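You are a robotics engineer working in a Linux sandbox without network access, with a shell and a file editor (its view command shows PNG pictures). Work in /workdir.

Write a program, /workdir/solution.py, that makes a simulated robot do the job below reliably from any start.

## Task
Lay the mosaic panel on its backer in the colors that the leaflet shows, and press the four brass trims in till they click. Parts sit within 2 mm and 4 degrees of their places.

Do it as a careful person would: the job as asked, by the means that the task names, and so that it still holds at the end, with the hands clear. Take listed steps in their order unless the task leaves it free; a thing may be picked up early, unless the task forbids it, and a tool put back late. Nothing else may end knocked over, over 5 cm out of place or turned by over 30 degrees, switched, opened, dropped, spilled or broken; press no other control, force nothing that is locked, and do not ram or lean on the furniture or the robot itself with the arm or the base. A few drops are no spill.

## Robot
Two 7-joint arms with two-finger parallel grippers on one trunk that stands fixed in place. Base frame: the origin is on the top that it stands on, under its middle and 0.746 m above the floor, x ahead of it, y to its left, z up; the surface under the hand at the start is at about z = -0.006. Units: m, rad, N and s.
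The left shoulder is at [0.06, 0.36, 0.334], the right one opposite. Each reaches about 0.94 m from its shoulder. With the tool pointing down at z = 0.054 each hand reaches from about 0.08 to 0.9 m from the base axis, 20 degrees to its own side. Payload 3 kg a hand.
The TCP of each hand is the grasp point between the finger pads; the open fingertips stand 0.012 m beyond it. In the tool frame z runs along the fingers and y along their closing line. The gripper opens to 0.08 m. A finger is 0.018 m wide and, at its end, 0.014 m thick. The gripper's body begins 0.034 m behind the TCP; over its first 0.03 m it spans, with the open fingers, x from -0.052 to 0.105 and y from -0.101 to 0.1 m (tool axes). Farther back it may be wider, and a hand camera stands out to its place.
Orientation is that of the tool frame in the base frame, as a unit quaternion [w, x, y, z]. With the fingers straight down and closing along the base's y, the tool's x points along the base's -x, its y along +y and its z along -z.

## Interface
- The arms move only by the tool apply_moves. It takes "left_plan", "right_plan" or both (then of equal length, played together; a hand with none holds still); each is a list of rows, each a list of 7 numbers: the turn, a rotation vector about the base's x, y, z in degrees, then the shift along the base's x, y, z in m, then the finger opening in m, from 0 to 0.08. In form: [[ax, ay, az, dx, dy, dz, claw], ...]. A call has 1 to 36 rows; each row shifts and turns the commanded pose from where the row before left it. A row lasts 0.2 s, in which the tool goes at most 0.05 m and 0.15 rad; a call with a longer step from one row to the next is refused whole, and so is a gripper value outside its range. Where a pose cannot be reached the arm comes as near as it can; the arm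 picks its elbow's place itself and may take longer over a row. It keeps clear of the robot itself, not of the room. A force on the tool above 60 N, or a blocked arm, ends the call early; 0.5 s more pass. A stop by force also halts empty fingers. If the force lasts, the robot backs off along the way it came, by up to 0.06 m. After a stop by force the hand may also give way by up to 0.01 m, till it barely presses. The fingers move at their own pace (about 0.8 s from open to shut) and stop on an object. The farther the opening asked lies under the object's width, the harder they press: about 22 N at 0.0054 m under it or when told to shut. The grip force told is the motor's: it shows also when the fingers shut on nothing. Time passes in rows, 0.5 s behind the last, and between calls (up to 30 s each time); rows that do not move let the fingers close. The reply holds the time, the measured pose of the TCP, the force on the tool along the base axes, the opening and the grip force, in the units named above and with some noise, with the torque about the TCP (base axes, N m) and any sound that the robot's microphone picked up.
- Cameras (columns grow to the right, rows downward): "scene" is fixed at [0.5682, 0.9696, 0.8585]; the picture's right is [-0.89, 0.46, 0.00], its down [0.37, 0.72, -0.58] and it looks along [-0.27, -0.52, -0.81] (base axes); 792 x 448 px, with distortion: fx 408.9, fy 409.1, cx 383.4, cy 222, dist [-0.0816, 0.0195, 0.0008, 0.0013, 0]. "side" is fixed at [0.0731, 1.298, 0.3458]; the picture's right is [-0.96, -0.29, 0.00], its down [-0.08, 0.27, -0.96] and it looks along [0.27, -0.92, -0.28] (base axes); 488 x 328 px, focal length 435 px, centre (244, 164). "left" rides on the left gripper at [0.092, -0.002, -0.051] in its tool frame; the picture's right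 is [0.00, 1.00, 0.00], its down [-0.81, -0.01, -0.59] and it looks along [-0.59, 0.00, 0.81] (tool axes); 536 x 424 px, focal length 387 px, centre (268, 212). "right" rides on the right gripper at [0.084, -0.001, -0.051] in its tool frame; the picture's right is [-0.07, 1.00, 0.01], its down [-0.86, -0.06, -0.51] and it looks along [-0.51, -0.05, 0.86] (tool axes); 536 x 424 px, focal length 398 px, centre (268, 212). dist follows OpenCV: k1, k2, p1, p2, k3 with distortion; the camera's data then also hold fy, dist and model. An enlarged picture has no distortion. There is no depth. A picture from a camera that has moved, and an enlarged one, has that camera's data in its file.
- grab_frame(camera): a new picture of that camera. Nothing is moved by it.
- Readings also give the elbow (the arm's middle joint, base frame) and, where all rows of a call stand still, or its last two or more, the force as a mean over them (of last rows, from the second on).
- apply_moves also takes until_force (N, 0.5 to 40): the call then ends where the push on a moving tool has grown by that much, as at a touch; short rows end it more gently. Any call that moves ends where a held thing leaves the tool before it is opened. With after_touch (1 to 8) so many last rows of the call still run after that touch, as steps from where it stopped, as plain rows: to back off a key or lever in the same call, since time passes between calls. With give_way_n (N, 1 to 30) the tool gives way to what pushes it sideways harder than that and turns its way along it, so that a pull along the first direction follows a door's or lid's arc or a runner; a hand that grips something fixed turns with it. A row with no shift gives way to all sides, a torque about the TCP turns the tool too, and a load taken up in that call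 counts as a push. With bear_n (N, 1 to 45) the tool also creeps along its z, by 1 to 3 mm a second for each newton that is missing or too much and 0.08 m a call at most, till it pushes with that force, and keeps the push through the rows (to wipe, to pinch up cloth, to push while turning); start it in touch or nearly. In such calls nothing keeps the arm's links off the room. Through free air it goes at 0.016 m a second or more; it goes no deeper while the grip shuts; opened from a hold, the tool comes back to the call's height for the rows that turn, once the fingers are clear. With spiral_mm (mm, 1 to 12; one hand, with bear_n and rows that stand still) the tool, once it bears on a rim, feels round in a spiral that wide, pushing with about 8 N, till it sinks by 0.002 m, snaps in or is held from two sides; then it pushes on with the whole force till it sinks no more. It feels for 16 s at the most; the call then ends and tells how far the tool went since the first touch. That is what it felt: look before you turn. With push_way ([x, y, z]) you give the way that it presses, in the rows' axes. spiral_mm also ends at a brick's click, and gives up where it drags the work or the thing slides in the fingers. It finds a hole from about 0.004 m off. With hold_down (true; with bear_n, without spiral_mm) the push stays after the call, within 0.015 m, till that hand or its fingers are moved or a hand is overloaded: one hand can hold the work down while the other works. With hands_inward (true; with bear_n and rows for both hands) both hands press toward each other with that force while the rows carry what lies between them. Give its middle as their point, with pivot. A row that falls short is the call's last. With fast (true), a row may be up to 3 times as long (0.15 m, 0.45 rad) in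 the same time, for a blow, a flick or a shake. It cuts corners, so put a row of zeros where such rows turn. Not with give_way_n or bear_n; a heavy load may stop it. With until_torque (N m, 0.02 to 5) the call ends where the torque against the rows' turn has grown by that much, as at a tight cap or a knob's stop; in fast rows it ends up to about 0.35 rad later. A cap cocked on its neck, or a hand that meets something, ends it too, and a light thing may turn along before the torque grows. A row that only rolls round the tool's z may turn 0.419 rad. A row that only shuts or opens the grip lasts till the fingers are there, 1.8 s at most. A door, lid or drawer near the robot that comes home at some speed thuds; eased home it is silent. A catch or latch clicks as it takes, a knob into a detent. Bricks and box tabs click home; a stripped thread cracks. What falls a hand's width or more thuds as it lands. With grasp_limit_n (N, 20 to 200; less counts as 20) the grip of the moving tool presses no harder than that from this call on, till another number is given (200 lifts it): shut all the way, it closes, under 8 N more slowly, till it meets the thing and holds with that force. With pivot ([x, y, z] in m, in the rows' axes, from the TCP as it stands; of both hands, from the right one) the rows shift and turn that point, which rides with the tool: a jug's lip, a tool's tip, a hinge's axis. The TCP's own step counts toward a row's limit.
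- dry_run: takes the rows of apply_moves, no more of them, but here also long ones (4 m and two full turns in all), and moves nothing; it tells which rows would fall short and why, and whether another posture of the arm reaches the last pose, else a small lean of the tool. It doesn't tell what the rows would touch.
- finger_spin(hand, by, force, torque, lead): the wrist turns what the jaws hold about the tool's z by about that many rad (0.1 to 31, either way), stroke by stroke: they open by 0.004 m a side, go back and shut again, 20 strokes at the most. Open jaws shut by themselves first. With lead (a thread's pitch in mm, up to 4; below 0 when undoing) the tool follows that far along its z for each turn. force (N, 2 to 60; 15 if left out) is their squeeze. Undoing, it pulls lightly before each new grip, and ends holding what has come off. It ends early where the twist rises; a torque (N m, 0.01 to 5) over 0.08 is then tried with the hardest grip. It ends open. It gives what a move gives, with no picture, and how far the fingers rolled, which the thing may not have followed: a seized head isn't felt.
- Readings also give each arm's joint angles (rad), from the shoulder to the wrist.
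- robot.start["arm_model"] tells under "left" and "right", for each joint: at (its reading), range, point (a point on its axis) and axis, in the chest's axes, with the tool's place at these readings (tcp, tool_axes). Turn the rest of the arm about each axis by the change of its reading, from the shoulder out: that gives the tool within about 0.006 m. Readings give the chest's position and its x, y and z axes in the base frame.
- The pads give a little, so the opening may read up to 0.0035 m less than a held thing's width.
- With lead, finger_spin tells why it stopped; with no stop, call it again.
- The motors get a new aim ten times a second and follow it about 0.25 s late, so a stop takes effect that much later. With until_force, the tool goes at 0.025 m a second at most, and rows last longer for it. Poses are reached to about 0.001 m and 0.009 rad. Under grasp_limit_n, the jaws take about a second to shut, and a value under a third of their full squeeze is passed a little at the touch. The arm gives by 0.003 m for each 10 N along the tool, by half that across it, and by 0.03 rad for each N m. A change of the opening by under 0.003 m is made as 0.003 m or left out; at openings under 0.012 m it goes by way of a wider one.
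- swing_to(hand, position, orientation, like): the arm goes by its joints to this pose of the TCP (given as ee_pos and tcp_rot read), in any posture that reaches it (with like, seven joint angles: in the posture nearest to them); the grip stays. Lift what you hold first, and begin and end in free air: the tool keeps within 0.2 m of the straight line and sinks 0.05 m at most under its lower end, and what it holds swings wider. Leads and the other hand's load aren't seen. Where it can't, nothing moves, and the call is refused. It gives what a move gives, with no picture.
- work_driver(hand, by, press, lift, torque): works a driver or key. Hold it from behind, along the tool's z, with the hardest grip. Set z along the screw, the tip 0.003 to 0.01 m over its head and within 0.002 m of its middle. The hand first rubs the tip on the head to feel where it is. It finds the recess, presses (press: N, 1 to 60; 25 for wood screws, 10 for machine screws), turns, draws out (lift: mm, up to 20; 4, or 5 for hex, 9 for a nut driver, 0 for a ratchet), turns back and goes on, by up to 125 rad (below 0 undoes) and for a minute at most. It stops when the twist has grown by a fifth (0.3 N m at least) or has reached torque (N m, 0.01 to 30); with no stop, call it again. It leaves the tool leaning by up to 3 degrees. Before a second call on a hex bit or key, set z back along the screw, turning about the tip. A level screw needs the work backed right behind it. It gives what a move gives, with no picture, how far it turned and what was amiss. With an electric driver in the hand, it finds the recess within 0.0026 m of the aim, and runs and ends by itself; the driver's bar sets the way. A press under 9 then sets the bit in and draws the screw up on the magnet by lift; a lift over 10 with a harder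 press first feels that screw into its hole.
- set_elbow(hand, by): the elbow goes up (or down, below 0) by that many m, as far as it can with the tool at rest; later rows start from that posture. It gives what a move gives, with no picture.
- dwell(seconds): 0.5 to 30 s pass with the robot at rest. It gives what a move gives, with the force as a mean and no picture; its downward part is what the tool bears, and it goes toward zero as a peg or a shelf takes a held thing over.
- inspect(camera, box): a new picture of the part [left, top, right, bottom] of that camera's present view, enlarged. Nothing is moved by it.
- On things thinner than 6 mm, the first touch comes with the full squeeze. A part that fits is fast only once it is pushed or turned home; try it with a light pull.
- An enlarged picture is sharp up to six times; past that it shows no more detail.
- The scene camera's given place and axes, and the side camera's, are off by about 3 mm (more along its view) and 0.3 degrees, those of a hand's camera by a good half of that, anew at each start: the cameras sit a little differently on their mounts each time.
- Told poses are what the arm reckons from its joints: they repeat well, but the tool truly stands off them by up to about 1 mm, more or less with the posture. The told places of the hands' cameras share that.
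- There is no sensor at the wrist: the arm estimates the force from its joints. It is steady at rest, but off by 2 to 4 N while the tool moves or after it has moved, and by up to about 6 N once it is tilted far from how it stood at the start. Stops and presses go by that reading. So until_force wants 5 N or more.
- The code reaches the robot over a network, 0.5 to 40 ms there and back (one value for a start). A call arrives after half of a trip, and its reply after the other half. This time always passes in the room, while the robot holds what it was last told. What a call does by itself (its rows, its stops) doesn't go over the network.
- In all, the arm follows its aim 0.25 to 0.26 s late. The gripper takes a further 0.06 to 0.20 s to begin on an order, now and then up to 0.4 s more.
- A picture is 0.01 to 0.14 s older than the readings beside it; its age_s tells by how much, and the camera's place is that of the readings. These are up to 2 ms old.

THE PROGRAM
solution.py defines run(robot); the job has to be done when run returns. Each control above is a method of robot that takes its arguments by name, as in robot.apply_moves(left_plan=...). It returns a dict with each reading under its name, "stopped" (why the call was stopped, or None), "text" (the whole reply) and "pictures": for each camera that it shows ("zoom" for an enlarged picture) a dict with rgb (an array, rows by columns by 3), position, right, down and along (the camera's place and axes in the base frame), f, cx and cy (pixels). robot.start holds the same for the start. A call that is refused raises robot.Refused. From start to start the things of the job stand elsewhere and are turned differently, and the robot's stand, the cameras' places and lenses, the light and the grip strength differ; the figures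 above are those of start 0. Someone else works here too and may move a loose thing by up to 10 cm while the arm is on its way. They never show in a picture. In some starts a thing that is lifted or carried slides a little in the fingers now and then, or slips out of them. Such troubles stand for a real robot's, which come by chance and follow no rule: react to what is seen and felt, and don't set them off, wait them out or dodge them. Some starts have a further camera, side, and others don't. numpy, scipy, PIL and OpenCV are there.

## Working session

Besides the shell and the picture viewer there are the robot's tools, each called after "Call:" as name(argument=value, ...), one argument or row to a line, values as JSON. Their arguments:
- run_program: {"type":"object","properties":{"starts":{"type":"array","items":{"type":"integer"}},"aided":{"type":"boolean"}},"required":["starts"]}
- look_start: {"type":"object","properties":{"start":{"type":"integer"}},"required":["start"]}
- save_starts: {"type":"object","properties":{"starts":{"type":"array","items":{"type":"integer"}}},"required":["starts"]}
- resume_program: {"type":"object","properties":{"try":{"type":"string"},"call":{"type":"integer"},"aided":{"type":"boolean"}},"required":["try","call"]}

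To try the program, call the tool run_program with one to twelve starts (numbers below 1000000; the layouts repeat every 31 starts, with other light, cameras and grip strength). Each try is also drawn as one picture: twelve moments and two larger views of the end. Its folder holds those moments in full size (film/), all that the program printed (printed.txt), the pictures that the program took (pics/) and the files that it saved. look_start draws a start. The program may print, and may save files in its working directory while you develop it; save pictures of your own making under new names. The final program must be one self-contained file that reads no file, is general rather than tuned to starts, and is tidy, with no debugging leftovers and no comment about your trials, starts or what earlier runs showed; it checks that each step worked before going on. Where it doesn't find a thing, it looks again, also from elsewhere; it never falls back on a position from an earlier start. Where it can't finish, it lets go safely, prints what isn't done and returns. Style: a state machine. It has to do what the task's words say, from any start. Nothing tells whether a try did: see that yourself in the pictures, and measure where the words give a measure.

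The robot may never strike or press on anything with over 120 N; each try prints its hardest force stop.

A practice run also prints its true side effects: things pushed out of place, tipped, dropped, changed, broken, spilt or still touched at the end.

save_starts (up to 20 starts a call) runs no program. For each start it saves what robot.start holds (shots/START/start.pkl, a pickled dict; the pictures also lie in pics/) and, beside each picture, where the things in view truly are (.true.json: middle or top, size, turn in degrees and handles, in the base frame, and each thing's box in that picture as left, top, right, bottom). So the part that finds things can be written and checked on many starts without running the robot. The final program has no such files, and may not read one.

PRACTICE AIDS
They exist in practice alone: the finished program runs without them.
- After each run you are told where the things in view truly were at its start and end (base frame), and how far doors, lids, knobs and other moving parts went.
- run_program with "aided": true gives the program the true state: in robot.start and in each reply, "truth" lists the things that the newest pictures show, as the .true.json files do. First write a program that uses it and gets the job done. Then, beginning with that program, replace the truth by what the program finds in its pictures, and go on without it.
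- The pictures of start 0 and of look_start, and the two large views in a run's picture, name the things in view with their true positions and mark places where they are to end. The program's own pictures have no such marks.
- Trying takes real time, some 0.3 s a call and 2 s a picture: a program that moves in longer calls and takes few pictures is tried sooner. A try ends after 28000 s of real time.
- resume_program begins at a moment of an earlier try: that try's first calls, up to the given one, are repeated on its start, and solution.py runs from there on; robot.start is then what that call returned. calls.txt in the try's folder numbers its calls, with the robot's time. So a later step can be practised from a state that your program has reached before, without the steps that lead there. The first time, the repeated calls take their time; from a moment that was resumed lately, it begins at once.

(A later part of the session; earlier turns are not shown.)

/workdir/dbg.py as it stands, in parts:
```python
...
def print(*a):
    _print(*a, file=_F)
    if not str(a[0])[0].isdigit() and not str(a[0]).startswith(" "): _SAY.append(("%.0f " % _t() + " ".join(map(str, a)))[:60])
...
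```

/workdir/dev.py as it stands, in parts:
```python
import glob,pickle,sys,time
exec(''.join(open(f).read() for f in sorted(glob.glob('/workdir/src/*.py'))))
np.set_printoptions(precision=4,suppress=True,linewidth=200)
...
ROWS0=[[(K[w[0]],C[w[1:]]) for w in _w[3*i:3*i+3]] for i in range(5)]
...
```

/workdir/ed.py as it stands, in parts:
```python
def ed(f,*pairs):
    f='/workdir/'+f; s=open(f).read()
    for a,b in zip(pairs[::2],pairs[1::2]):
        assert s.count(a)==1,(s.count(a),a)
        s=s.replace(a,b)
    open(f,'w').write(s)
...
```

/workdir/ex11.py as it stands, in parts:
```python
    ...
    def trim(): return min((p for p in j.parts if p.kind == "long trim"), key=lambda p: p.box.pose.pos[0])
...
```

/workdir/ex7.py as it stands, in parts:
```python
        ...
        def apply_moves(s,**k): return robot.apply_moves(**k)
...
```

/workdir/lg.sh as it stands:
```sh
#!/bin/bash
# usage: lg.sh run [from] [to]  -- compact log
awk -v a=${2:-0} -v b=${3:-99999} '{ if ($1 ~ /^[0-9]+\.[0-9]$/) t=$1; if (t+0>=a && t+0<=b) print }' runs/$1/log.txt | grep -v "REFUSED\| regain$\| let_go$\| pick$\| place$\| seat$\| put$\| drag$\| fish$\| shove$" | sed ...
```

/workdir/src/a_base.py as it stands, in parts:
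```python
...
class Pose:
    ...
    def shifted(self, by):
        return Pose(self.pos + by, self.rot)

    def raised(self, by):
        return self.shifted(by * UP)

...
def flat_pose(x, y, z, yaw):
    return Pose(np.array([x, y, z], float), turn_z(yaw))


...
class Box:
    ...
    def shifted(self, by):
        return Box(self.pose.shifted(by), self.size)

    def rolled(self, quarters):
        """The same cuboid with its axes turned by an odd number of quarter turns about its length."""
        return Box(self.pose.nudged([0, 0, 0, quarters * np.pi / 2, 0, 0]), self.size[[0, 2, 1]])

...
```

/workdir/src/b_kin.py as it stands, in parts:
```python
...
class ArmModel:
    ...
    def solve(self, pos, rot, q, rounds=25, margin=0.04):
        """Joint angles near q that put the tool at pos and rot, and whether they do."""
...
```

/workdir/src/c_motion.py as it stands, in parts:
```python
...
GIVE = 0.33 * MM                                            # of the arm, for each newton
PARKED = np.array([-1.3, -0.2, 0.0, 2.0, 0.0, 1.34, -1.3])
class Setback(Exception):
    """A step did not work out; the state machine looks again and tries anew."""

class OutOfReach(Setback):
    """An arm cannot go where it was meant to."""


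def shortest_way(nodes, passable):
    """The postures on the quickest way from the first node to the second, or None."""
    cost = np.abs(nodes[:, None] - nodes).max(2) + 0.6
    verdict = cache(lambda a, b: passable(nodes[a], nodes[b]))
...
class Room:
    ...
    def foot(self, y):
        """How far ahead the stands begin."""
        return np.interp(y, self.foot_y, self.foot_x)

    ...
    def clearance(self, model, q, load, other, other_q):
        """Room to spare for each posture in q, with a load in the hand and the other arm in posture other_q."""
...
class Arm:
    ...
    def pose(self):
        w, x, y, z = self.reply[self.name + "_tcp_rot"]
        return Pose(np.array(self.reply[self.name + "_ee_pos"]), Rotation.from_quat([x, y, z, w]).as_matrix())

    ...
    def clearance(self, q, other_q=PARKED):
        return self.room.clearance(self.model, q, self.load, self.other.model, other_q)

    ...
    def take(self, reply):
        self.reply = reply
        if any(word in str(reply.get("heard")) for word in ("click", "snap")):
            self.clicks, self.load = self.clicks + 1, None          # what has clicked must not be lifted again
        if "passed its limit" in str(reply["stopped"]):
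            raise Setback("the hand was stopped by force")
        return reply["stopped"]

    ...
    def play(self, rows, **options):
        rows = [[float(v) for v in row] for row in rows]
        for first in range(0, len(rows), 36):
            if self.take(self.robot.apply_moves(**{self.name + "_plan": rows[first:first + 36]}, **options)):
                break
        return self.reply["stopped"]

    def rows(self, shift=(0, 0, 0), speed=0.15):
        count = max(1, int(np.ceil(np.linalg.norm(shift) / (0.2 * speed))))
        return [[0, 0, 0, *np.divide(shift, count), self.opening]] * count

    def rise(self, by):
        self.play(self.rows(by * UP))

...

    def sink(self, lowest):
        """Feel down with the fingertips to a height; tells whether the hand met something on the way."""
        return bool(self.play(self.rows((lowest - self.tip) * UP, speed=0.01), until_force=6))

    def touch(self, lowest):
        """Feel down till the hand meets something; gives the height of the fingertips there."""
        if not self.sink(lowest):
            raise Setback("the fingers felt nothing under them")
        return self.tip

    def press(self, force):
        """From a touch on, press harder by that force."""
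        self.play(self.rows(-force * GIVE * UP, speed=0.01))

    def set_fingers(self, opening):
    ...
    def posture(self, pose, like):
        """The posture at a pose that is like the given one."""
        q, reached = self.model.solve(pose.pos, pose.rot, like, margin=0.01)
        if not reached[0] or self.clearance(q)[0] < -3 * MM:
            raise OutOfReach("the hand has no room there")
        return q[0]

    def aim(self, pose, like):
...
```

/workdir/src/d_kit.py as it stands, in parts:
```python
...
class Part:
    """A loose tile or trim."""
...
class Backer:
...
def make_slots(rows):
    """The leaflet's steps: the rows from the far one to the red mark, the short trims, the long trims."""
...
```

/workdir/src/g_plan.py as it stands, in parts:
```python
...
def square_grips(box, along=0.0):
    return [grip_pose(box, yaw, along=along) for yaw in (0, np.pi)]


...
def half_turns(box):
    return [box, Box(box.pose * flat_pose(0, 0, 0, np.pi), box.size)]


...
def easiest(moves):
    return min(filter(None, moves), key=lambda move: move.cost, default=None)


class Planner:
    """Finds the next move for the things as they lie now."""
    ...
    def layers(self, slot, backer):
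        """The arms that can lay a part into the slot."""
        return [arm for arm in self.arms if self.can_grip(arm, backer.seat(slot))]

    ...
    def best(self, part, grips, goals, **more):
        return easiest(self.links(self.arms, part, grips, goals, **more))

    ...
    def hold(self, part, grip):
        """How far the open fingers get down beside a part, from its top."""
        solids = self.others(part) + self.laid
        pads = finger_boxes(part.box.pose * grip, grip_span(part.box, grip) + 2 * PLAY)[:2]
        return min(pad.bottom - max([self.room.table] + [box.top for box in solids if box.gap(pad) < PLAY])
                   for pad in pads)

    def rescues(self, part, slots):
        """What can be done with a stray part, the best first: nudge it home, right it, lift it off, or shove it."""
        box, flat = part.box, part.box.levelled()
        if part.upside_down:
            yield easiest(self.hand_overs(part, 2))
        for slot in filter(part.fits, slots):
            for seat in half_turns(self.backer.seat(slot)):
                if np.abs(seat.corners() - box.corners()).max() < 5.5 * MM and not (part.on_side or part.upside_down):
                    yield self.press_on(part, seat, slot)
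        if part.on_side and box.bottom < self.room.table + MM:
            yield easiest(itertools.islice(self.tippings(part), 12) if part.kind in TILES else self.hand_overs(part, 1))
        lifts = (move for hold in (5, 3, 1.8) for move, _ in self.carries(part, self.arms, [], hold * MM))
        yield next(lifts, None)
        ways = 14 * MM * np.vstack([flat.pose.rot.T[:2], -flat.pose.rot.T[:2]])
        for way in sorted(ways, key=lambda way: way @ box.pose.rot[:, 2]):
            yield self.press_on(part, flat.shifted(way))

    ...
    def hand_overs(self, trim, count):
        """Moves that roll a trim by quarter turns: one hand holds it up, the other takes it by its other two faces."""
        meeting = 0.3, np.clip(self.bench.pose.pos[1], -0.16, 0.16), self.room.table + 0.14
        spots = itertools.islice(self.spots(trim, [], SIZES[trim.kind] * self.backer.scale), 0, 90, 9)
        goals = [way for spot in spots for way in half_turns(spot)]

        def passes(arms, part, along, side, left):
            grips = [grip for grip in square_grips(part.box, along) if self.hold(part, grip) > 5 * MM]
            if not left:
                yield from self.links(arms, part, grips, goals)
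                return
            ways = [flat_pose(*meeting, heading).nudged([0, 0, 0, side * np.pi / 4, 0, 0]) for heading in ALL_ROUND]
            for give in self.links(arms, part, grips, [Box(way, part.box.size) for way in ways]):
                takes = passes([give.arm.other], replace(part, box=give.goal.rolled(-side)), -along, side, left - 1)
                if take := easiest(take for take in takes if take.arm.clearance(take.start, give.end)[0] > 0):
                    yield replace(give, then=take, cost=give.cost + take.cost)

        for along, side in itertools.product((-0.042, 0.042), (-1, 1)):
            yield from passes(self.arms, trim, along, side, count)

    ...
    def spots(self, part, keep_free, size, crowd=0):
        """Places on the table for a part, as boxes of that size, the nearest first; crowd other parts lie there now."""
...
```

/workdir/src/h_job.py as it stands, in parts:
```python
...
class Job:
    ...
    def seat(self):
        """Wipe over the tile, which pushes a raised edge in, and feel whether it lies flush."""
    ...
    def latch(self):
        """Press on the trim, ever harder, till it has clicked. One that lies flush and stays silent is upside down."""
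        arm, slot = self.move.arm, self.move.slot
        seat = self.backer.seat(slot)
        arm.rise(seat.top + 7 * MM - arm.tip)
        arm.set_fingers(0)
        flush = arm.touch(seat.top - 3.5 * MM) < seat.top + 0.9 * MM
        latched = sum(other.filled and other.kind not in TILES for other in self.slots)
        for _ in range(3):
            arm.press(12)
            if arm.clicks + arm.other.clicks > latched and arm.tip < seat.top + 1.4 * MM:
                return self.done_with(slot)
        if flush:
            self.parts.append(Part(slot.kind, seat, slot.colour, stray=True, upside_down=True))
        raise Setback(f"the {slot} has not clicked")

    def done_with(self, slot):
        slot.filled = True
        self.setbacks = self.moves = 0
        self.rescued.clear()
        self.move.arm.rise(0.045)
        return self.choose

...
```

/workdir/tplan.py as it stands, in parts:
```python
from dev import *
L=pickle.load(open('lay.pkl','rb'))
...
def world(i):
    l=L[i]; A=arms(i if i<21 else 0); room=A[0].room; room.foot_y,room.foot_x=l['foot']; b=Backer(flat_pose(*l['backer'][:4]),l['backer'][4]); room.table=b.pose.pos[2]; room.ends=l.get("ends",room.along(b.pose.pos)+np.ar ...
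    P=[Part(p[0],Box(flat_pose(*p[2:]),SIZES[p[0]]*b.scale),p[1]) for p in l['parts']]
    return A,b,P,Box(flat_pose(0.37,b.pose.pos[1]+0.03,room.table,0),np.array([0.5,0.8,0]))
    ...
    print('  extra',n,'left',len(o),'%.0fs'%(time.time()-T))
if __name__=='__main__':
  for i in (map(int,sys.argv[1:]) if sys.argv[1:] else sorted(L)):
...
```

```bash
cd /workdir && cat > t55.py <<'E'
from tplan import *
A,b,P,bench=world(1)
S=make_slots(ROWS0); arm=A[1]
size=SIZES['short trim']*b.scale
for x,y in ((0.29,-0.41),(0.291,-0.411),(0.292,-0.41)):
    p=Part('short trim',Box(flat_pose(x,y,A[0].room.table+size[2]/2,np.radians(87)),size),'brass')
    pl=Planner(A,b,[],[p],bench)
    for s in S[15:17]:
        m=pl.best(p,square_grips(p.box),half_turns(b.seat(s)),slot=s)
        if not m: print('none'); continue
        print(m.arm.name,m.cost,m.start,arm.clearance(m.start))
        for h in (HOVER,HOVER-size[2],-4*MM,-size[2]):
            t=(p.box.pose*m.grip).raised(h); q,r=arm.model.solve(t.pos,t.rot,m.start,margin=0.01); print('  ',h,q,r,arm.clearance(q))
print(arm.model.low,arm.model.high)
E
python t55.py
```

```text
right 3.0256789362298315 [ 0.3257  0.2973 -0.8512  2.8991 -1.7583 -0.2263 -0.2591] [0.001]
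   0.021 [[ 0.3257  0.2973 -0.8512  2.8991 -1.7583 -0.2263 -0.2591]] [ True] [0.001]
   0.005226721741651192 [[ 0.4175  0.3859 -0.8918  2.9965 -1.2421 -0.3145 -0.7292]] [ True] [-0.0257]
   -0.004 [[-0.4634  0.3234 -0.0755  2.8061 -2.0723 -0.0273  0.0185]] [ True] [0.0126]
   -0.01577327825834881 [[-0.556   0.3777  0.0257  2.7704 -2.1699  0.0114  0.1187]] [ True] [0.0059]
right 3.495679564902438 [ 0.3257  0.2973 -0.8512  2.8991 -1.7583 -0.2263 -0.2591] [0.001]
   0.021 [[ 0.3257  0.2973 -0.8512  2.8991 -1.7583 -0.2263 -0.2591]] [ True] [0.001]
   0.005226721741651192 [[ 0.4175  0.3859 -0.8918  2.9965 -1.2421 -0.3145 -0.7292]] [ True] [-0.0257]
   -0.004 [[-0.4634  0.3234 -0.0755  2.8061 -2.0723 -0.0273  0.0185]] [ True] [0.0126]
   -0.01577327825834881 [[-0.556   0.3777  0.0257  2.7704 -2.1699  0.0114  0.1187]] [ True] [0.0059]
right 3.118942768094169 [-0.7815  0.3086  0.8723  2.8935  1.7604 -0.2391 -0.0764] [0.0026]
   0.021 [[-0.7815  0.3086  0.8723  2.8935  1.7604 -0.2391 -0.0764]] [ True] [0.0026]
   0.005226721741651192 [[-0.8424  0.3863  0.8878  2.9907  1.2541 -0.3126  0.3913]] [ True] [-0.0239]
   -0.004 [[-0.8682  0.4654  0.8764  2.9881  1.1675 -0.3843  0.4356]] [ True] [-0.0272]
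   -0.01577327825834881 [[-0.9453  0.6098  0.9013  2.9578  1.1525 -0.5137  0.3813]] [ True] [-0.0251]
right 3.588382401420388 [-0.7815  0.3086  0.8723  2.8935  1.7604 -0.2391 -0.0764] [0.0026]
   0.021 [[-0.7815  0.3086  0.8723  2.8935  1.7604 -0.2391 -0.0764]] [ True] [0.0026]
   0.005226721741651192 [[-0.8424  0.3863  0.8878  2.9907  1.2541 -0.3126  0.3913]] [ True] [-0.0239]
   -0.004 [[-0.8682  0.4654  0.8764  2.9881  1.1675 -0.3843  0.4356]] [ True] [-0.0272]
   -0.01577327825834881 [[-0.9453  0.6098  0.9013  2.9578  1.1525 -0.5137  0.3813]] [ True] [-0.0251]
right 3.7708597602923124 [-0.582   0.2896  0.6559  2.8138  2.0673 -0.1993 -3.5413] [0.0114]
   0.021 [[-0.582   0.2896  0.6559  2.8138  2.0673 -0.1993 -3.5413]] [ True] [0.0114]
   0.005226721741651192 [[-0.1636  0.2936  0.2707  2.822   2.0093 -0.0854 -3.4337]] [ True] [0.0175]
   -0.004 [[ 0.0162  0.3255  0.0949  2.8014  2.0644 -0.0343 -3.4775]] [ True] [0.0149]
   -0.01577327825834881 [[ 0.1294  0.3782 -0.0226  2.769   2.1506  0.01   -3.5613]] [ True] [0.0103]
right 4.23539524804208 [-0.582   0.2896  0.6559  2.8138  2.0673 -0.1993 -3.5413] [0.0114]
   0.021 [[-0.582   0.2896  0.6559  2.8138  2.0673 -0.1993 -3.5413]] [ True] [0.0114]
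   0.005226721741651192 [[-0.1636  0.2936  0.2707  2.822   2.0093 -0.0854 -3.4337]] [ True] [0.0175]
   -0.004 [[ 0.0162  0.3255  0.0949  2.8014  2.0644 -0.0343 -3.4775]] [ True] [0.0149]
   -0.01577327825834881 [[ 0.1294  0.3782 -0.0226  2.769   2.1506  0.01   -3.5613]] [ True] [0.0103]
[-2.8623 -1.7279 -2.8623  0.1047 -2.8623 -0.576  -3.6477] [2.8623 1.7279 2.8623 3.0369 2.8623 3.1241 2.0769]
```

```bash
cd /workdir && cat solution.py | head -40; ls runs | tail -5; grep -n "passed its limit" runs/034_*/log.txt | cut -c1-200; sed -n 326,334p runs/034_start5/calls.txt | cut -c1-420
```

```text
import numpy as np
def run(robot):
    h = "right" if robot.start["right_gripper_width"] < 0.004 else "left"
    def show(r): print(r[h+"_ee_pos"], r[h+"_ft_force"], r.get("heard"), r["stopped"] and r["stopped"][:80]); return r
    show(robot.start)
    for i in range(9):
        r = show(robot.apply_moves(**{h+"_plan": [[0,0,0,0,0,-0.002,0]]+[[0]*7]*2}))
        if r.get("heard") or r["stopped"]: break
034_start12
034_start3
034_start4
034_start5
035_start11
326 468.8 s swing_to
327 469.5 s apply_moves
328 469.6 s grab_frame
329 471.0 s swing_to
330 474.1 s apply_moves
331 475.0 s apply_moves
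332 476.3 s apply_moves
333 478.0 s apply_moves
334 478.8 s apply_moves
```

```bash
cd /workdir && ./lg.sh 034_start3 | grep -v "backer 0\.[89]\|width\| box 0\.[6-9]\|advanced\|wanted\|parts 1\| survey" | head -120 | cut -c1-110
```

```text
 0.0 clear
 9.8 find
 30.8 scout
 45.1 gauge
 touch 16.0 over table, 11.0 over lowest
 backer [ 0.4049 0.4594 -0.0008] -94.77 deg scale 1.0589 [[0.4, 2.6, 1.3]), array([ 2. , -3.3, -5.2])]
 131.7 CHOOSE left pick brass short trim of step 7 short trim [0.402 0.161] [-0.008 0.168] lean 0 cost 0.9 cpu
 touch 0.1 over table, 6.1 over lowest
 heard snap | stopped stopped in row 12 (left hand): the force on the tool changed by as muc
 touch 25.5 over table, 5.5 over lowest
 156.8 latch
 touch 29.7 over table, 3.5 over lowest
 162.1 FORCE short trim right [0.204 0.18 0.008] [True, False]
 184.6 hand_over
 touch 3.4 over table, 7.8 over lowest
 #32 stray brass 139 0.96 ([0.21 , 0.77 , 0.006]), 'yaw 175 tilt 5 h 13')
 hand_overs 4 upside down 2
 236.7 CHOOSE left fish None short trim [0.21 0.77] [ 0.09 -0.61] lean 0 cost 4.7 cpu 0.8
 248.4 hand_over
 touch 3.8 over table, 7.8 over lowest
 #37 stray brass 139 0.95 ([0.21 , 0.19 , 0.008]), 'yaw 175 tilt 7 h 17')
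 315.5 CHOOSE left pick brass short trim of step 7 short trim [0.21 0.19] [0.205 0.401] lean 0 cost 3.6 cpu 0.
 touch 0.1 over table, 6.1 over lowest
 touch 24.6 over table, 4.8 over lowest
 358.8 latch
 touch 29.4 over table, 3.2 over lowest
latch: the brass short trim of step 7 has not clicked
 #40 backer 0.69 d [ 0.5 0.5 -0. ] 0.07 deg
 #40 backer 0.69 d [ 0.5 0.5 -0. ] 0.07 deg
 373.2 find
 379.6 CHOOSE left fish None short trim [0.416 0.59 ] [-0.246 0.1 ] lean 0 cost 0.8 cpu 0.9
 touch 8.3 over table, 7.8 over lowest
 #45 stray brass 139 0.96 ([0.17 , 0.69 , 0.008]), 'yaw 85 tilt 4 h 17')
 435.4 CHOOSE left pick brass short trim of step 7 short trim [0.17 0.689] [ 0.245 -0.099] lean 0 cost 0.9 cpu
 touch 0.2 over table, 6.2 over lowest
 touch 24.5 over table, 4.9 over lowest
 458.1 latch
 touch 29.4 over table, 3.2 over lowest
latch: the brass short trim of step 7 has not clicked
 #54 backer 0.63 d [ 0.6 1.1 -0. ] -0.04 deg
 #54 backer 0.63 d [ 0.6 1.1 -0. ] -0.04 deg
 473.9 find
 485.6 CHOOSE left shove None short trim [0.416 0.589] [ 0.014 -0.001] lean 0 cost 0.2 cpu 1.2
 touch 29.9 over table, 8.2 over lowest
shove: the hand was stopped by force
 #59 backer 0.67 d [ 0.9 -0. -0. ] -0.15 deg
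 #59 backer 0.67 d [ 0.9 -0. -0. ] -0.15 deg
 503.2 find
 #64 stray brass 139 0.97 ([0.417, 0.59 , 0.02 ]), 'yaw -5 tilt 1 h 17')
 520.8 CHOOSE left shove None short trim [0.417 0.59 ] [ 0.014 -0.001] lean 0 cost 0.1 cpu 0.7
 touch 29.6 over table, 9.2 over lowest
shove: the hand was stopped by force
 #65 backer 0.68 d [ 0.6 -0.6 -0. ] -0.11 deg
 #65 backer 0.68 d [ 0.6 -0.6 -0. ] -0.11 deg
 538.5 find
 #70 stray brass 139 0.96 ([0.418, 0.591, 0.02 ]), 'yaw 175 tilt 2 h 17')
 556.0 CHOOSE left shove None short trim [0.418 0.591] [ 0.014 -0.001] lean 0 cost 0.1 cpu 0.7
 touch 29.6 over table, 8.8 over lowest
 #71 backer 0.64 d [ 1.4 0.4 -0. ] -0.29 deg
 #71 backer 0.63 d [ 1.4 0.4 -0. ] -0.29 deg
 571.6 find
 #76 stray brass 139 0.97 ([0.42 , 0.591, 0.02 ]), 'yaw -5 tilt 3 h 17')
 588.8 CHOOSE left shove None short trim [0.42 0.591] [-0.014 0.001] lean 0 cost 0.1 cpu 0.8
 touch 29.6 over table, 8.8 over lowest
 #77 backer 0.71 d [-0.4 0.4 -0. ] 0.24 deg
 #77 backer 0.71 d [-0.4 0.4 -0. ] 0.24 deg
 603.7 find
 #82 stray brass 139 0.46 ([0.395, 0.593, 0.02 ]), 'yaw 175 tilt 2 h 17')
 #98 stray brass 139 0.55 ([0.404, 0.593, 0.02 ]), 'yaw 175 tilt 5 h 17')
 #101 stray brass 139 0.44 ([0.276, 0.396, 0.026]), 'yaw 86 tilt 9 h 13')
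 #104 stray brass 139 0.79 ([0.418, 0.593, 0.023]), 'yaw 175 tilt 20 h 13')
 710.8 CHOOSE left shove None short trim [0.419 0.593] [-0.001 -0.014] lean 0 cost 0.1 cpu 0.8
 touch 29.5 over table, 9.1 over lowest
 #105 backer 0.68 d [ 0.3 -0.1 -0. ] -0.01 deg
 #105 backer 0.68 d [ 0.3 -0.1 -0. ] -0.01 deg
 725.5 find
 #111 stray brass 139 0.50 ([0.418, 0.594, 0.027]), 'yaw 175 tilt 30 h 13')
choose: no brass short trim of step 7 is to be seen
 #112 backer 0.70 d [-0.2 0.3 -0. ] -0.02 deg
 #112 backer 0.70 d [-0.2 0.3 -0. ] -0.02 deg
 753.2 find
 #130 stray brass 139 0.55 ([0.419, 0.594, 0.025]), 'yaw 175 tilt 19 h 13')
 #133 stray brass 139 0.26 ([0.275, 0.391, 0.022]), 'yaw 85 tilt 22 h 13')
 #136 stray brass 139 0.56 ([0.419, 0.593, 0.026]), 'yaw 175 tilt 21 h 13')
 #139 stray brass 139 0.00 None
 #142 stray brass 139 0.00 None
 #145 stray brass 139 0.00 None
 #148 stray brass 139 0.00 None
 #151 stray brass 139 0.00 None
 #154 stray brass 139 0.00 None
 #157 stray brass 139 0.00 None
choose: no brass short trim of step 7 is to be seen
 992.6 finish
Not done: brass short trim of step 7, brass long trim of step 8, brass long trim of step 8, white long tile of
```

```bash
cd /workdir && cat t44.py; cat ed.py; grep -n "stopped by force" -B4 runs/034_*/log.txt | cut -c1-190 | head -60
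```

```text
from tplan import *
for i in (0,1,2,7):
    A,b,P,bench=world(i)
    for a in A: a.reply=dict(a.reply); a.reply[a.name+'_joint angles']=PARKED
    b=Backer(b.pose.shifted([-0.04,0,0]),b.scale)
    S=make_slots(ROWS0)
    for s in S[15:]:
        q=Part(s.kind,b.seat(s),'brass',stray=True,upside_down=True); t=time.time()
        pl=Planner(A,b,[b.seat(x) for x in S if x is not s],[q],bench); M=list(pl.hand_overs(q,2)); m=easiest(M)
        print(i,s.kind,q.box.pose.pos[:2].round(2),len(pl.layers(s,b)),len(M),m and (m.arm.name,round(float(m.cost),1)),'%.0fs'%(time.time()-t))
def ed(f,*pairs):
    f='/workdir/'+f; s=open(f).read()
    for a,b in zip(pairs[::2],pairs[1::2]):
        assert s.count(a)==1,(s.count(a),a)
        s=s.replace(a,b)
    open(f,'w').write(s)
def cut(f,a,b,new):
    f='/workdir/'+f; s=open(f).read(); assert s.count(a)==1,(s.count(a),a)
    i=s.index(a); j=s.index(b,i+1) if b else len(s)
    open(f,'w').write(s[:i]+new+s[j:])
runs/034_start0/log.txt-300-1025.8 CHOOSE left drag None None [0.376 0.386] [-0.015  0.   ] lean 0 cost 1.3 cpu 0.3
runs/034_start0/log.txt-301-1025.8 drag
runs/034_start0/log.txt-302-    #86 backer 0.88 d [-0.3  0.2  0. ] 0.02 deg
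runs/034_start0/log.txt-303-    touch 20.1 over table, 13.3 over lowest
runs/034_start0/log.txt:304:drag: the hand was stopped by force
--
runs/034_start12/log.txt-53-    parts 18 of 18, cpu 13.8
runs/034_start12/log.txt-54- 334.9 CHOOSE left pick None short tile [0.277 0.659] [0.033 0.087] lean 0 cost 0.7 cpu 0.5
runs/034_start12/log.txt-55- 334.9 pick
runs/034_start12/log.txt-56-    #50 box 0.79 d [0.8 0.5 0. ] [ 0. -0.  0.]
runs/034_start12/log.txt:57:pick: the hand was stopped by force
--
runs/034_start3/log.txt-87- 473.9 find
runs/034_start3/log.txt-88- 485.6 CHOOSE left shove None short trim [0.416 0.589] [ 0.014 -0.001] lean 0 cost 0.2 cpu 1.2
runs/034_start3/log.txt-89- 485.6 shove
runs/034_start3/log.txt-90-    touch 29.9 over table, 8.2 over lowest
runs/034_start3/log.txt:91:shove: the hand was stopped by force
--
runs/034_start3/log.txt-97-    #64 stray brass 139 0.97 (array([0.417, 0.59 , 0.02 ]), 'yaw -5 tilt 1 h 17')
runs/034_start3/log.txt-98- 520.8 CHOOSE left shove None short trim [0.417 0.59 ] [ 0.014 -0.001] lean 0 cost 0.1 cpu 0.7
runs/034_start3/log.txt-99- 520.8 shove
runs/034_start3/log.txt-100-    touch 29.6 over table, 9.2 over lowest
runs/034_start3/log.txt:101:shove: the hand was stopped by force
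--
runs/034_start4/log.txt-260-    touch 26.9 over table, 3.4 over lowest
runs/034_start4/log.txt-261- 931.1 CHOOSE right pick brass long trim of step 8 long trim [ 0.252 -0.067] [ 0.048 -0.027] lean 0 cost 0.4 cpu 0.1
runs/034_start4/log.txt-262- 931.1 pick
runs/034_start4/log.txt-263-    #68 box 0.88 d [ 1.4 -0.7  0. ] [ 0.  -0.   0.1]
runs/034_start4/log.txt:264:pick: the hand was stopped by force
--
runs/034_start5/log.txt-106-    touch 6.3 over table, 7.8 over lowest
runs/034_start5/log.txt-107- 454.4 CHOOSE left pick brown long tile of step 3 long tile [0.39  0.371] [-0.002 -0.346] lean 0 cost 1.0 cpu 0.1
runs/034_start5/log.txt-108- 454.4 pick
runs/034_start5/log.txt-109-    #45 box 0.96 d [-0.9  0.5  0. ] [ 0.  -0.   0.9]
runs/034_start5/log.txt:110:pick: the hand was stopped by force
```

```bash
cd /workdir && cat > solution.py <<'E'
import numpy as np
def run(robot):
    h = "left"
    f=open("log.txt","w")
    def show(r):
        s=str(r["stopped"])
        print(r["time_s"], r[h+"_ee_pos"], r[h+"_ft_force"], r[h+"_joint angles"], r.get("heard"), "LIMIT "+r["text"][:700].replace("\n"," | ") if "limit" in s else s[:18],file=f); return r
    r=show(robot.start); w=r[h+"_gripper_width"]; z0=r[h+"_ee_pos"][2]
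    for i in range(30):
        r = show(robot.apply_moves(**{h+"_plan": [[0,0,0,0,0,-0.00193,w]]*14}, until_force=6))
        dz=z0-r[h+"_ee_pos"][2]
        r = show(robot.apply_moves(**{h+"_plan": [[0,0,0,0,0,dz,w]]}))
E
```

```text
(no output)
```

Call:
resume_program(
  try="034_start5",
  call=329,
  aided=true,
)

```text
start 5: the program ran to its end; ended at 586 s after 60 calls; force stops 0; side effects: the hand isn't clear of mosaic long1; picture: runs/036_start5/film.png
truly, at the start (base frame, m): ribbed backer middle [0.375, 0.04, 0.005], turned -96.0 degrees; long white tile middle [0.511, 0.4, 0.002], turned 89.0 degrees; short black tile middle [0.323, -0.149, 0.002], turned -67.0 degrees; medium brown tile middle [0.309, -0.213, 0.002], turned -162.0 degrees; medium green tile middle [0.287, 0.423, 0.002], turned 83.0 degrees; long brown tile middle [0.223, 0.298, 0.002], turned -87.0 degrees; short white tile middle [0.368, -0.148, 0.002], turned -77.0 degrees; short brown tile middle [0.326, 0.344, 0.002], turned -67.0 degrees; medium white tile middle [0.401, 0.254, 0.002], turned 96.0 degrees; long black tile middle [0.233, 0.449, 0.002], turned -115.0 degrees; long green tile middle [0.261, 0.245, 0.002], turned -115.0 degrees; medium black tile middle [0.461, 0.361, 0.002], turned -110.0 degrees; short brown tile middle [0.192, -0.158, 0.002], turned -112.0 degrees; medium brown tile middle [0.267, -0.144, 0.002], turned 96.0 degrees; short green tile middle [0.433, -0.211, 0.002], turned -105.0 degrees; long white tile middle [0.347, 0.239, 0.002], turned -85.0 degrees
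truly, at the end (base frame, m): ribbed backer middle [0.364, 0.038, 0.005], turned -96.0 degrees; long white tile middle [0.511, 0.4, 0.002], turned 89.0 degrees; short black tile middle [0.413, 0.02, 0.013], turned -97.0 degrees; medium green tile middle [0.397, 0.107, 0.013], turned 83.0 degrees; long brown tile middle [0.39, 0.37, 0.002], turned -96.0 degrees; long black tile middle [0.233, 0.449, 0.002], turned -115.0 degrees; long green tile middle [0.29, 0.249, 0.002], turned -96.0 degrees; medium black tile middle [0.461, 0.361, 0.002], turned -110.0 degrees; long white tile middle [0.421, 0.093, 0.013], turned -97.0 degrees; short brass trim middle [0.229, -0.246, 0.005], turned 75.0 degrees; short brass trim middle [0.469, 0.251, 0.005], turned 157.0 degrees; long brass trim middle [0.178, 0.104, 0.005], turned -99.0 degrees; long brass trim middle [0.222, 0.046, 0.005], turned -94.0 degrees; leaflet middle [0.635, 0.299, 0.121], turned 84.0 degrees; brass sleeve middle [0.781, 0.366, 0.017], turned 125.0 degrees; push in bulb middle [0.805, 0.442, 0.038], turned 84.0 degrees
```

```bash
cd /workdir && head -8 runs/036_start5/log.txt | cut -c1-220; grep -c LIMIT runs/036_start5/log.txt; sed -n 326,333p runs/034_start5/calls.txt; cat runs/034_start5/printed.txt | head
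```

```text
469.0 [0.3898, 0.3697, 0.0302] [-0.7, 0.8, 1.3] [-0.03, 0.244, 0.0, 2.89, 0.007, 0.005, -1.723] None None
472.2 [0.3898, 0.3695, 0.0096] [-0.2, 1.9, 0.4] [-0.03, 0.337, 0.0, 2.864, 0.0, -0.061, -1.717] None stopped in row 13 
472.9 [0.3889, 0.3696, 0.0302] [0.1, 0.4, -0.3] [-0.03, 0.244, -0.002, 2.894, -0.005, 0.003, -1.714] None None
476.1 [0.3895, 0.3695, 0.0097] [-0.4, -1.7, 2.5] [-0.03, 0.337, -0.002, 2.864, -0.01, -0.061, -1.71] None stopped in row 13 
476.8 [0.3889, 0.3696, 0.0296] [-0.4, 0.7, 2.0] [-0.031, 0.246, -0.002, 2.892, -0.016, 0.002, -1.707] None None
479.9 [0.3898, 0.3696, 0.0098] [0.9, 0.9, 1.2] [-0.03, 0.337, -0.003, 2.864, -0.021, -0.059, -1.702] None stopped in row 13 
480.7 [0.3893, 0.3697, 0.0295] [-1.9, 3.6, 0.8] [-0.035, 0.248, 0.0, 2.89, -0.026, 0.002, -1.698] None None
483.8 [0.39, 0.3695, 0.0096] [-3.1, 1.0, 0.9] [-0.031, 0.337, -0.005, 2.864, -0.031, -0.059, -1.695] None stopped in row 13 
0
326 468.8 s swing_to
327 469.5 s apply_moves
328 469.6 s grab_frame
329 471.0 s swing_to
330 474.1 s apply_moves
331 475.0 s apply_moves
332 476.3 s apply_moves
333 478.0 s apply_moves
3 315 seat: the green medium tile of step 3 stands proud; 474 pick: the hand was stopped by force; 1112 The mosaic is laid and all four trims have clicked.
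```

```bash
cd /workdir && cat runs/035_start11/printed.txt; grep -h -A3 " latch" runs/034_start{0,4,5,10}/log.txt | cut -c1-100 | head -70
```

```text
[0.3776, -0.1716, 0.0359] [-3.5, -0.2, 3.8] None stopped in row 5 (right hand): the force on the tool changed by as much as was a
[0.3778, -0.1716, 0.0358] [-4.2, -0.8, 7.6] None None
[0.3776, -0.1714, 0.0358] [-3.7, -2.4, 13.0] None None
[0.3779, -0.1714, 0.0357] [-6.9, -3.0, 19.2] None None
[0.3778, -0.1713, 0.0357] [-6.5, -4.5, 24.7] None None
[0.3779, -0.1713, 0.0356] [-7.9, -5.4, 30.5] None None
[0.378, -0.1712, 0.0355] [-9.2, -6.4, 36.5] None None
[0.3777, -0.1716, 0.0348] [-10.2, -7.6, 39.4] snap None
 916.5 latch
    touch 25.9 over table, 3.5 over lowest
 921.6 CHOOSE left pick brass short trim of step 7 short trim [0.183 0.046] [0.162 0.231] lean 0 cos
 921.6 pick
--
 949.4 latch
    heard snap | stopped stopped in row 5 (left hand): the force on the tool changed by as much
    touch 26.4 over table, 4.0 over lowest
 954.7 CHOOSE left pick brass long trim of step 8 long trim [0.19  0.675] [ 0.12 -0.27] lean 0 cost 
--
1020.3 latch
    touch 25.8 over table, 3.4 over lowest
1025.8 CHOOSE left drag None None [0.376 0.386] [-0.015  0.   ] lean 0 cost 1.3 cpu 0.3
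1025.8 drag
--
1152.4 latch
    touch 25.7 over table, 3.3 over lowest
1157.7 CHOOSE left drag None None [0.359 0.387] [ 0.039 -0.018] lean 0 cost 0.9 cpu 0.2
1157.7 drag
--
 886.1 latch
    touch 27.9 over table, 4.4 over lowest
    heard snap | stopped None
 891.3 CHOOSE right pick brass short trim of step 7 short trim [ 0.294 -0.448] [0.085 0.469] lean 0 
--
 925.9 latch
    touch 26.9 over table, 3.4 over lowest
 931.1 CHOOSE right pick brass long trim of step 8 long trim [ 0.252 -0.067] [ 0.048 -0.027] lean 0 
 931.1 pick
--
1006.0 latch
    touch 28.1 over table, 4.6 over lowest
    heard snap | stopped None
1011.0 CHOOSE right drag None None [ 0.373 -0.098] [-0.025  0.   ] lean 0 cost 0.1 cpu 0.4
--
1056.9 latch
    touch 27.7 over table, 4.2 over lowest
    heard snap | stopped None
1063.0 inspect
--
 924.0 latch
    touch 28.1 over table, 5.2 over lowest
    heard snap | stopped None
 929.4 CHOOSE left pick None short trim [0.468 0.252] [-0.018 -0.001] lean 20 cost 0.8 cpu 0.9
--
 975.9 latch
    heard snap | stopped stopped in row 5 (left hand): the force on the tool changed by as much
    touch 28.1 over table, 5.2 over lowest
 980.9 CHOOSE left pick brass long trim of step 8 long trim [0.221 0.047] [ 0.072 -0.002] lean 0 cos
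--
1006.5 latch
    touch 28.0 over table, 5.1 over lowest
    heard snap | stopped None
1012.8 CHOOSE left drag None None [0.364 0.038] [-0.025  0.   ] lean 0 cost 0.1 cpu 0.5
--
1064.1 latch
    touch 28.5 over table, 5.6 over lowest
    heard snap | stopped None
1071.0 inspect
--
1084.7 latch
    touch 28.3 over table, 4.5 over lowest
    heard snap | stopped None
1091.6 CHOOSE right pick brass short trim of step 7 short trim [ 0.269 -0.39 ] [0.047 0.143] lean 0 
--
1124.5 latch
    touch 28.5 over table, 4.7 over lowest
    heard snap | stopped None
1130.4 CHOOSE left pick brass long trim of step 8 long trim [ 0.179 -0.084] [ 0.073 -0.038] lean 0 c
--
```

```bash
cd /workdir && python - <<'E'
from ed import *
ed('src/c_motion.py',
'''class OutOfReach(Setback):
    """An arm cannot go where it was meant to."""
''','''class OutOfReach(Setback):
    """An arm cannot go where it was meant to."""


class ForceStop(Setback):
    """The robot has ended a move because of the force on the tool."""
''',
'''raise Setback("the hand was stopped by force")''','''raise ForceStop("the hand was stopped by force")''',
'''    def sink(self, lowest):
        """Feel down with the fingertips to a height; tells whether the hand met something on the way."""
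        return bool(self.play(self.rows((lowest - self.tip) * UP, speed=0.01), until_force=6))
''','''    def sink(self, lowest, speed=0.01):
        """Feel down with the fingertips to a height; tells whether the hand met something on the way."""
        return bool(self.play(self.rows((lowest - self.tip) * UP, speed), until_force=6))
''',
'''        if not self.sink(lowest):
            raise Setback("the fingers felt nothing under them")
''','''        try:
            met = self.sink(lowest)
        except ForceStop:
            self.rise(4 * MM)
            met = self.sink(lowest, speed=0.005)
        if not met:
            raise Setback("the fingers felt nothing under them")
''',
'''        """From a touch on, press harder by that force."""
        self.play(self.rows(-force * GIVE * UP, speed=0.01))
''','''        """From a touch on, press down with about that force."""
        felt = np.linalg.norm(self.reply[self.name + "_ft_force"])
        self.play(self.rows((felt - force) * GIVE * UP, speed=0.01))
''',
'''        """The posture at a pose that is like the given one."""
        q, reached = self.model.solve(pose.pos, pose.rot, like, margin=0.01)
        if not reached[0] or self.clearance(q)[0] < -3 * MM:
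            raise OutOfReach("the hand has no room there")
        return q[0]
''','''        """A free posture at a pose that is like the given one."""
        for seeds in (like, like + np.random.default_rng(0).normal(0, 0.25, (24, 7))):
            q, reached = self.model.solve(pose.pos, pose.rot, seeds, margin=0.01)
            q = q[reached & (self.clearance(q) > -3 * MM)]
            if len(q):
                return q[np.abs(q - like).max(1).argmin()]
        raise OutOfReach("the hand has no room there")
''')
ed('src/h_job.py',
'''        flush = arm.touch(seat.top - 3.5 * MM) < seat.top + 0.9 * MM
        latched = sum(other.filled and other.kind not in TILES for other in self.slots)
        for _ in range(3):
            arm.press(12)
            if arm.clicks + arm.other.clicks > latched and arm.tip < seat.top + 1.4 * MM:
                return self.done_with(slot)
''','''        arm.touch(seat.top - 3.5 * MM)
        latched = sum(other.filled and other.kind not in TILES for other in self.slots)
        for force in (14, 28, 40, 47, 52, 53):
            arm.press(force)
            flush = arm.tip < seat.top + 1.8 * MM
            if flush and arm.clicks + arm.other.clicks > latched:
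                return self.done_with(slot)
''')
ed('src/g_plan.py',
'''            yield easiest(self.hand_overs(part, 2))
''','''            yield easiest(self.hand_overs(part, 2)) or easiest(self.hand_overs(part, 1))
            return
''',
''' < 5.5 * MM and not (part.on_side or part.upside_down):''',''' < 5.5 * MM and not part.on_side:''',
'''        spots = itertools.islice(self.spots(trim, [], SIZES[trim.kind] * self.backer.scale), 0, 90, 9)
''','''        spots = itertools.islice(self.spots(trim, [], (trim.box.rolled(1) if count % 2 else trim.box).size), 0, 90, 9)
''')
E
cat > t44.py <<'E'
from tplan import *
for i in map(int,sys.argv[1:]):
    A,b,P,bench=world(i)
    for a in A: a.reply=dict(a.reply); a.reply[a.name+'_joint angles']=PARKED
    S=make_slots(ROWS0); out=[]
    for s in S[15:]:
        for dx in (0,-0.02,-0.04,0.02,-0.06):
            c=Backer(b.pose.shifted([dx,0,0]),b.scale)
            q=Part(s.kind,c.seat(s),'brass',stray=True,upside_down=True); t=time.time()
            pl=Planner(A,c,[c.seat(x) for x in S if x is not s],[q],bench)
            if pl.layers(s,c): break
        out.append((len(list(pl.hand_overs(q,2))),len(list(pl.hand_overs(q,1))),'%.1f'%(pl.hold(q,square_grips(q.box,0.042)[0])/MM),'%.0fs'%(time.time()-t)))
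    print(i,'y %.2f'%b.pose.pos[1],out)
E
(python t44.py 0 3 11 > o1.txt &  python t44.py 4 5 12 >o2.txt; wait); cat o1.txt o2.txt
```

```text
0 y 0.36 [(9, 0, '5.6', '3s'), (18, 18, '5.6', '8s'), (18, 18, '5.6', '5s'), (18, 18, '5.6', '6s')]
3 y 0.46 [(0, 0, '6.4', '1s'), (0, 6, '6.4', '2s'), (0, 0, '6.4', '1s'), (0, 0, '6.4', '1s')]
11 y -0.05 [(30, 30, '6.0', '16s'), (30, 30, '6.0', '18s'), (40, 40, '6.0', '21s'), (40, 40, '6.0', '20s')]
4 y -0.10 [(44, 44, '5.8', '23s'), (45, 45, '5.8', '19s'), (60, 60, '5.8', '27s'), (61, 61, '5.8', '28s')]
5 y 0.04 [(42, 42, '5.7', '22s'), (41, 41, '5.7', '21s'), (56, 56, '5.7', '26s'), (56, 56, '5.7', '25s')]
12 y 0.40 [(9, 0, '6.1', '3s'), (18, 18, '6.1', '7s'), (12, 12, '6.1', '3s'), (6, 6, '6.1', '3s')]
```

```bash
cd /workdir && cat > t56.py <<'E'
import re
src=open('tplan.py').read().split("if __name__")[0].replace("from dev import *",open('dev.py').read().replace("for f in sorted(glob.glob('/workdir/src/*.py'))))","for f in sorted(glob.glob('/workdir/src/*.py'))).replace('meeting = 0.3, np.clip(self.bench.pose.pos[1], -0.16, 0.16), self.room.table + 0.14','meeting=MEET'))"))
exec(src)
for i in map(int,sys.argv[1:]):
  for MEET in [(0.3,0.16,0.14),(0.3,0.16,0.18),(0.34,0.16,0.14),(0.34,0.2,0.14),(0.34,0.2,0.17),(0.3,0.12,0.17),(0.36,0.25,0.15)]:
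    A,b,P,bench=world(i)
    for a in A: a.reply=dict(a.reply); a.reply[a.name+'_joint angles']=PARKED
    size=SIZES['long trim'][[0,2,1]]*b.scale
    q=Part('long trim',Box(flat_pose(0.3,b.pose.pos[1]-0.3,A[0].room.table+0.006,np.pi/2),size),'brass',stray=True); t=time.time()
    pl=Planner(A,b,[],[q],bench); M=list(pl.hand_overs(q,1))
    print(i,MEET,Counter(m.arm.name for m in M),M and round(easiest(M).cost,1),np.round(A[0].room.ends,2),A[0].room.foot(0.2).round(2))
E
(python t56.py 3 > o1.txt &  python t56.py 12 0 >o2.txt; wait); cat o1.txt o2.txt
```

```text
3 (0.3, 0.16, 0.14) Counter({'left': 4, 'right': 2}) 4.0 [0.02 1.07] 0.49
3 (0.3, 0.16, 0.18) Counter({'left': 20, 'right': 13}) 2.9 [0.02 1.07] 0.49
3 (0.34, 0.16, 0.14) Counter() [] [0.02 1.07] 0.49
3 (0.34, 0.2, 0.14) Counter({'left': 16, 'right': 8}) 4.4 [0.02 1.07] 0.49
3 (0.34, 0.2, 0.17) Counter({'left': 16, 'right': 8}) 4.1 [0.02 1.07] 0.49
3 (0.3, 0.12, 0.17) Counter({'left': 8, 'right': 4}) 2.8 [0.02 1.07] 0.49
3 (0.36, 0.25, 0.15) Counter({'left': 8, 'right': 6}) 3.8 [0.02 1.07] 0.49
12 (0.3, 0.16, 0.14) Counter({'left': 12, 'right': 6}) 3.8 [-0.05  1.01] 0.49
12 (0.3, 0.16, 0.18) Counter({'left': 24, 'right': 14}) 2.9 [-0.05  1.01] 0.49
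12 (0.34, 0.16, 0.14) Counter({'left': 16, 'right': 8}) 4.4 [-0.05  1.01] 0.49
12 (0.34, 0.2, 0.14) Counter({'left': 16, 'right': 8}) 4.1 [-0.05  1.01] 0.49
12 (0.34, 0.2, 0.17) Counter({'left': 16, 'right': 8}) 3.9 [-0.05  1.01] 0.49
12 (0.3, 0.12, 0.17) Counter({'left': 20, 'right': 12}) 2.7 [-0.05  1.01] 0.49
12 (0.36, 0.25, 0.15) Counter({'left': 8, 'right': 6}) 2.6 [-0.05  1.01] 0.49
0 (0.3, 0.16, 0.14) Counter({'left': 9, 'right': 6}) 3.1 [-0.07  0.98] 0.5
0 (0.3, 0.16, 0.18) Counter({'left': 23, 'right': 14}) 2.6 [-0.07  0.98] 0.5
0 (0.34, 0.16, 0.14) Counter({'left': 12, 'right': 8}) 4.4 [-0.07  0.98] 0.5
0 (0.34, 0.2, 0.14) Counter({'left': 12, 'right': 8}) 3.0 [-0.07  0.98] 0.5
0 (0.34, 0.2, 0.17) Counter({'left': 12, 'right': 8}) 2.7 [-0.07  0.98] 0.5
0 (0.3, 0.12, 0.17) Counter({'left': 15, 'right': 12}) 2.7 [-0.07  0.98] 0.5
0 (0.36, 0.25, 0.15) Counter({'left': 9, 'right': 6}) 2.6 [-0.07  0.98] 0.5
```

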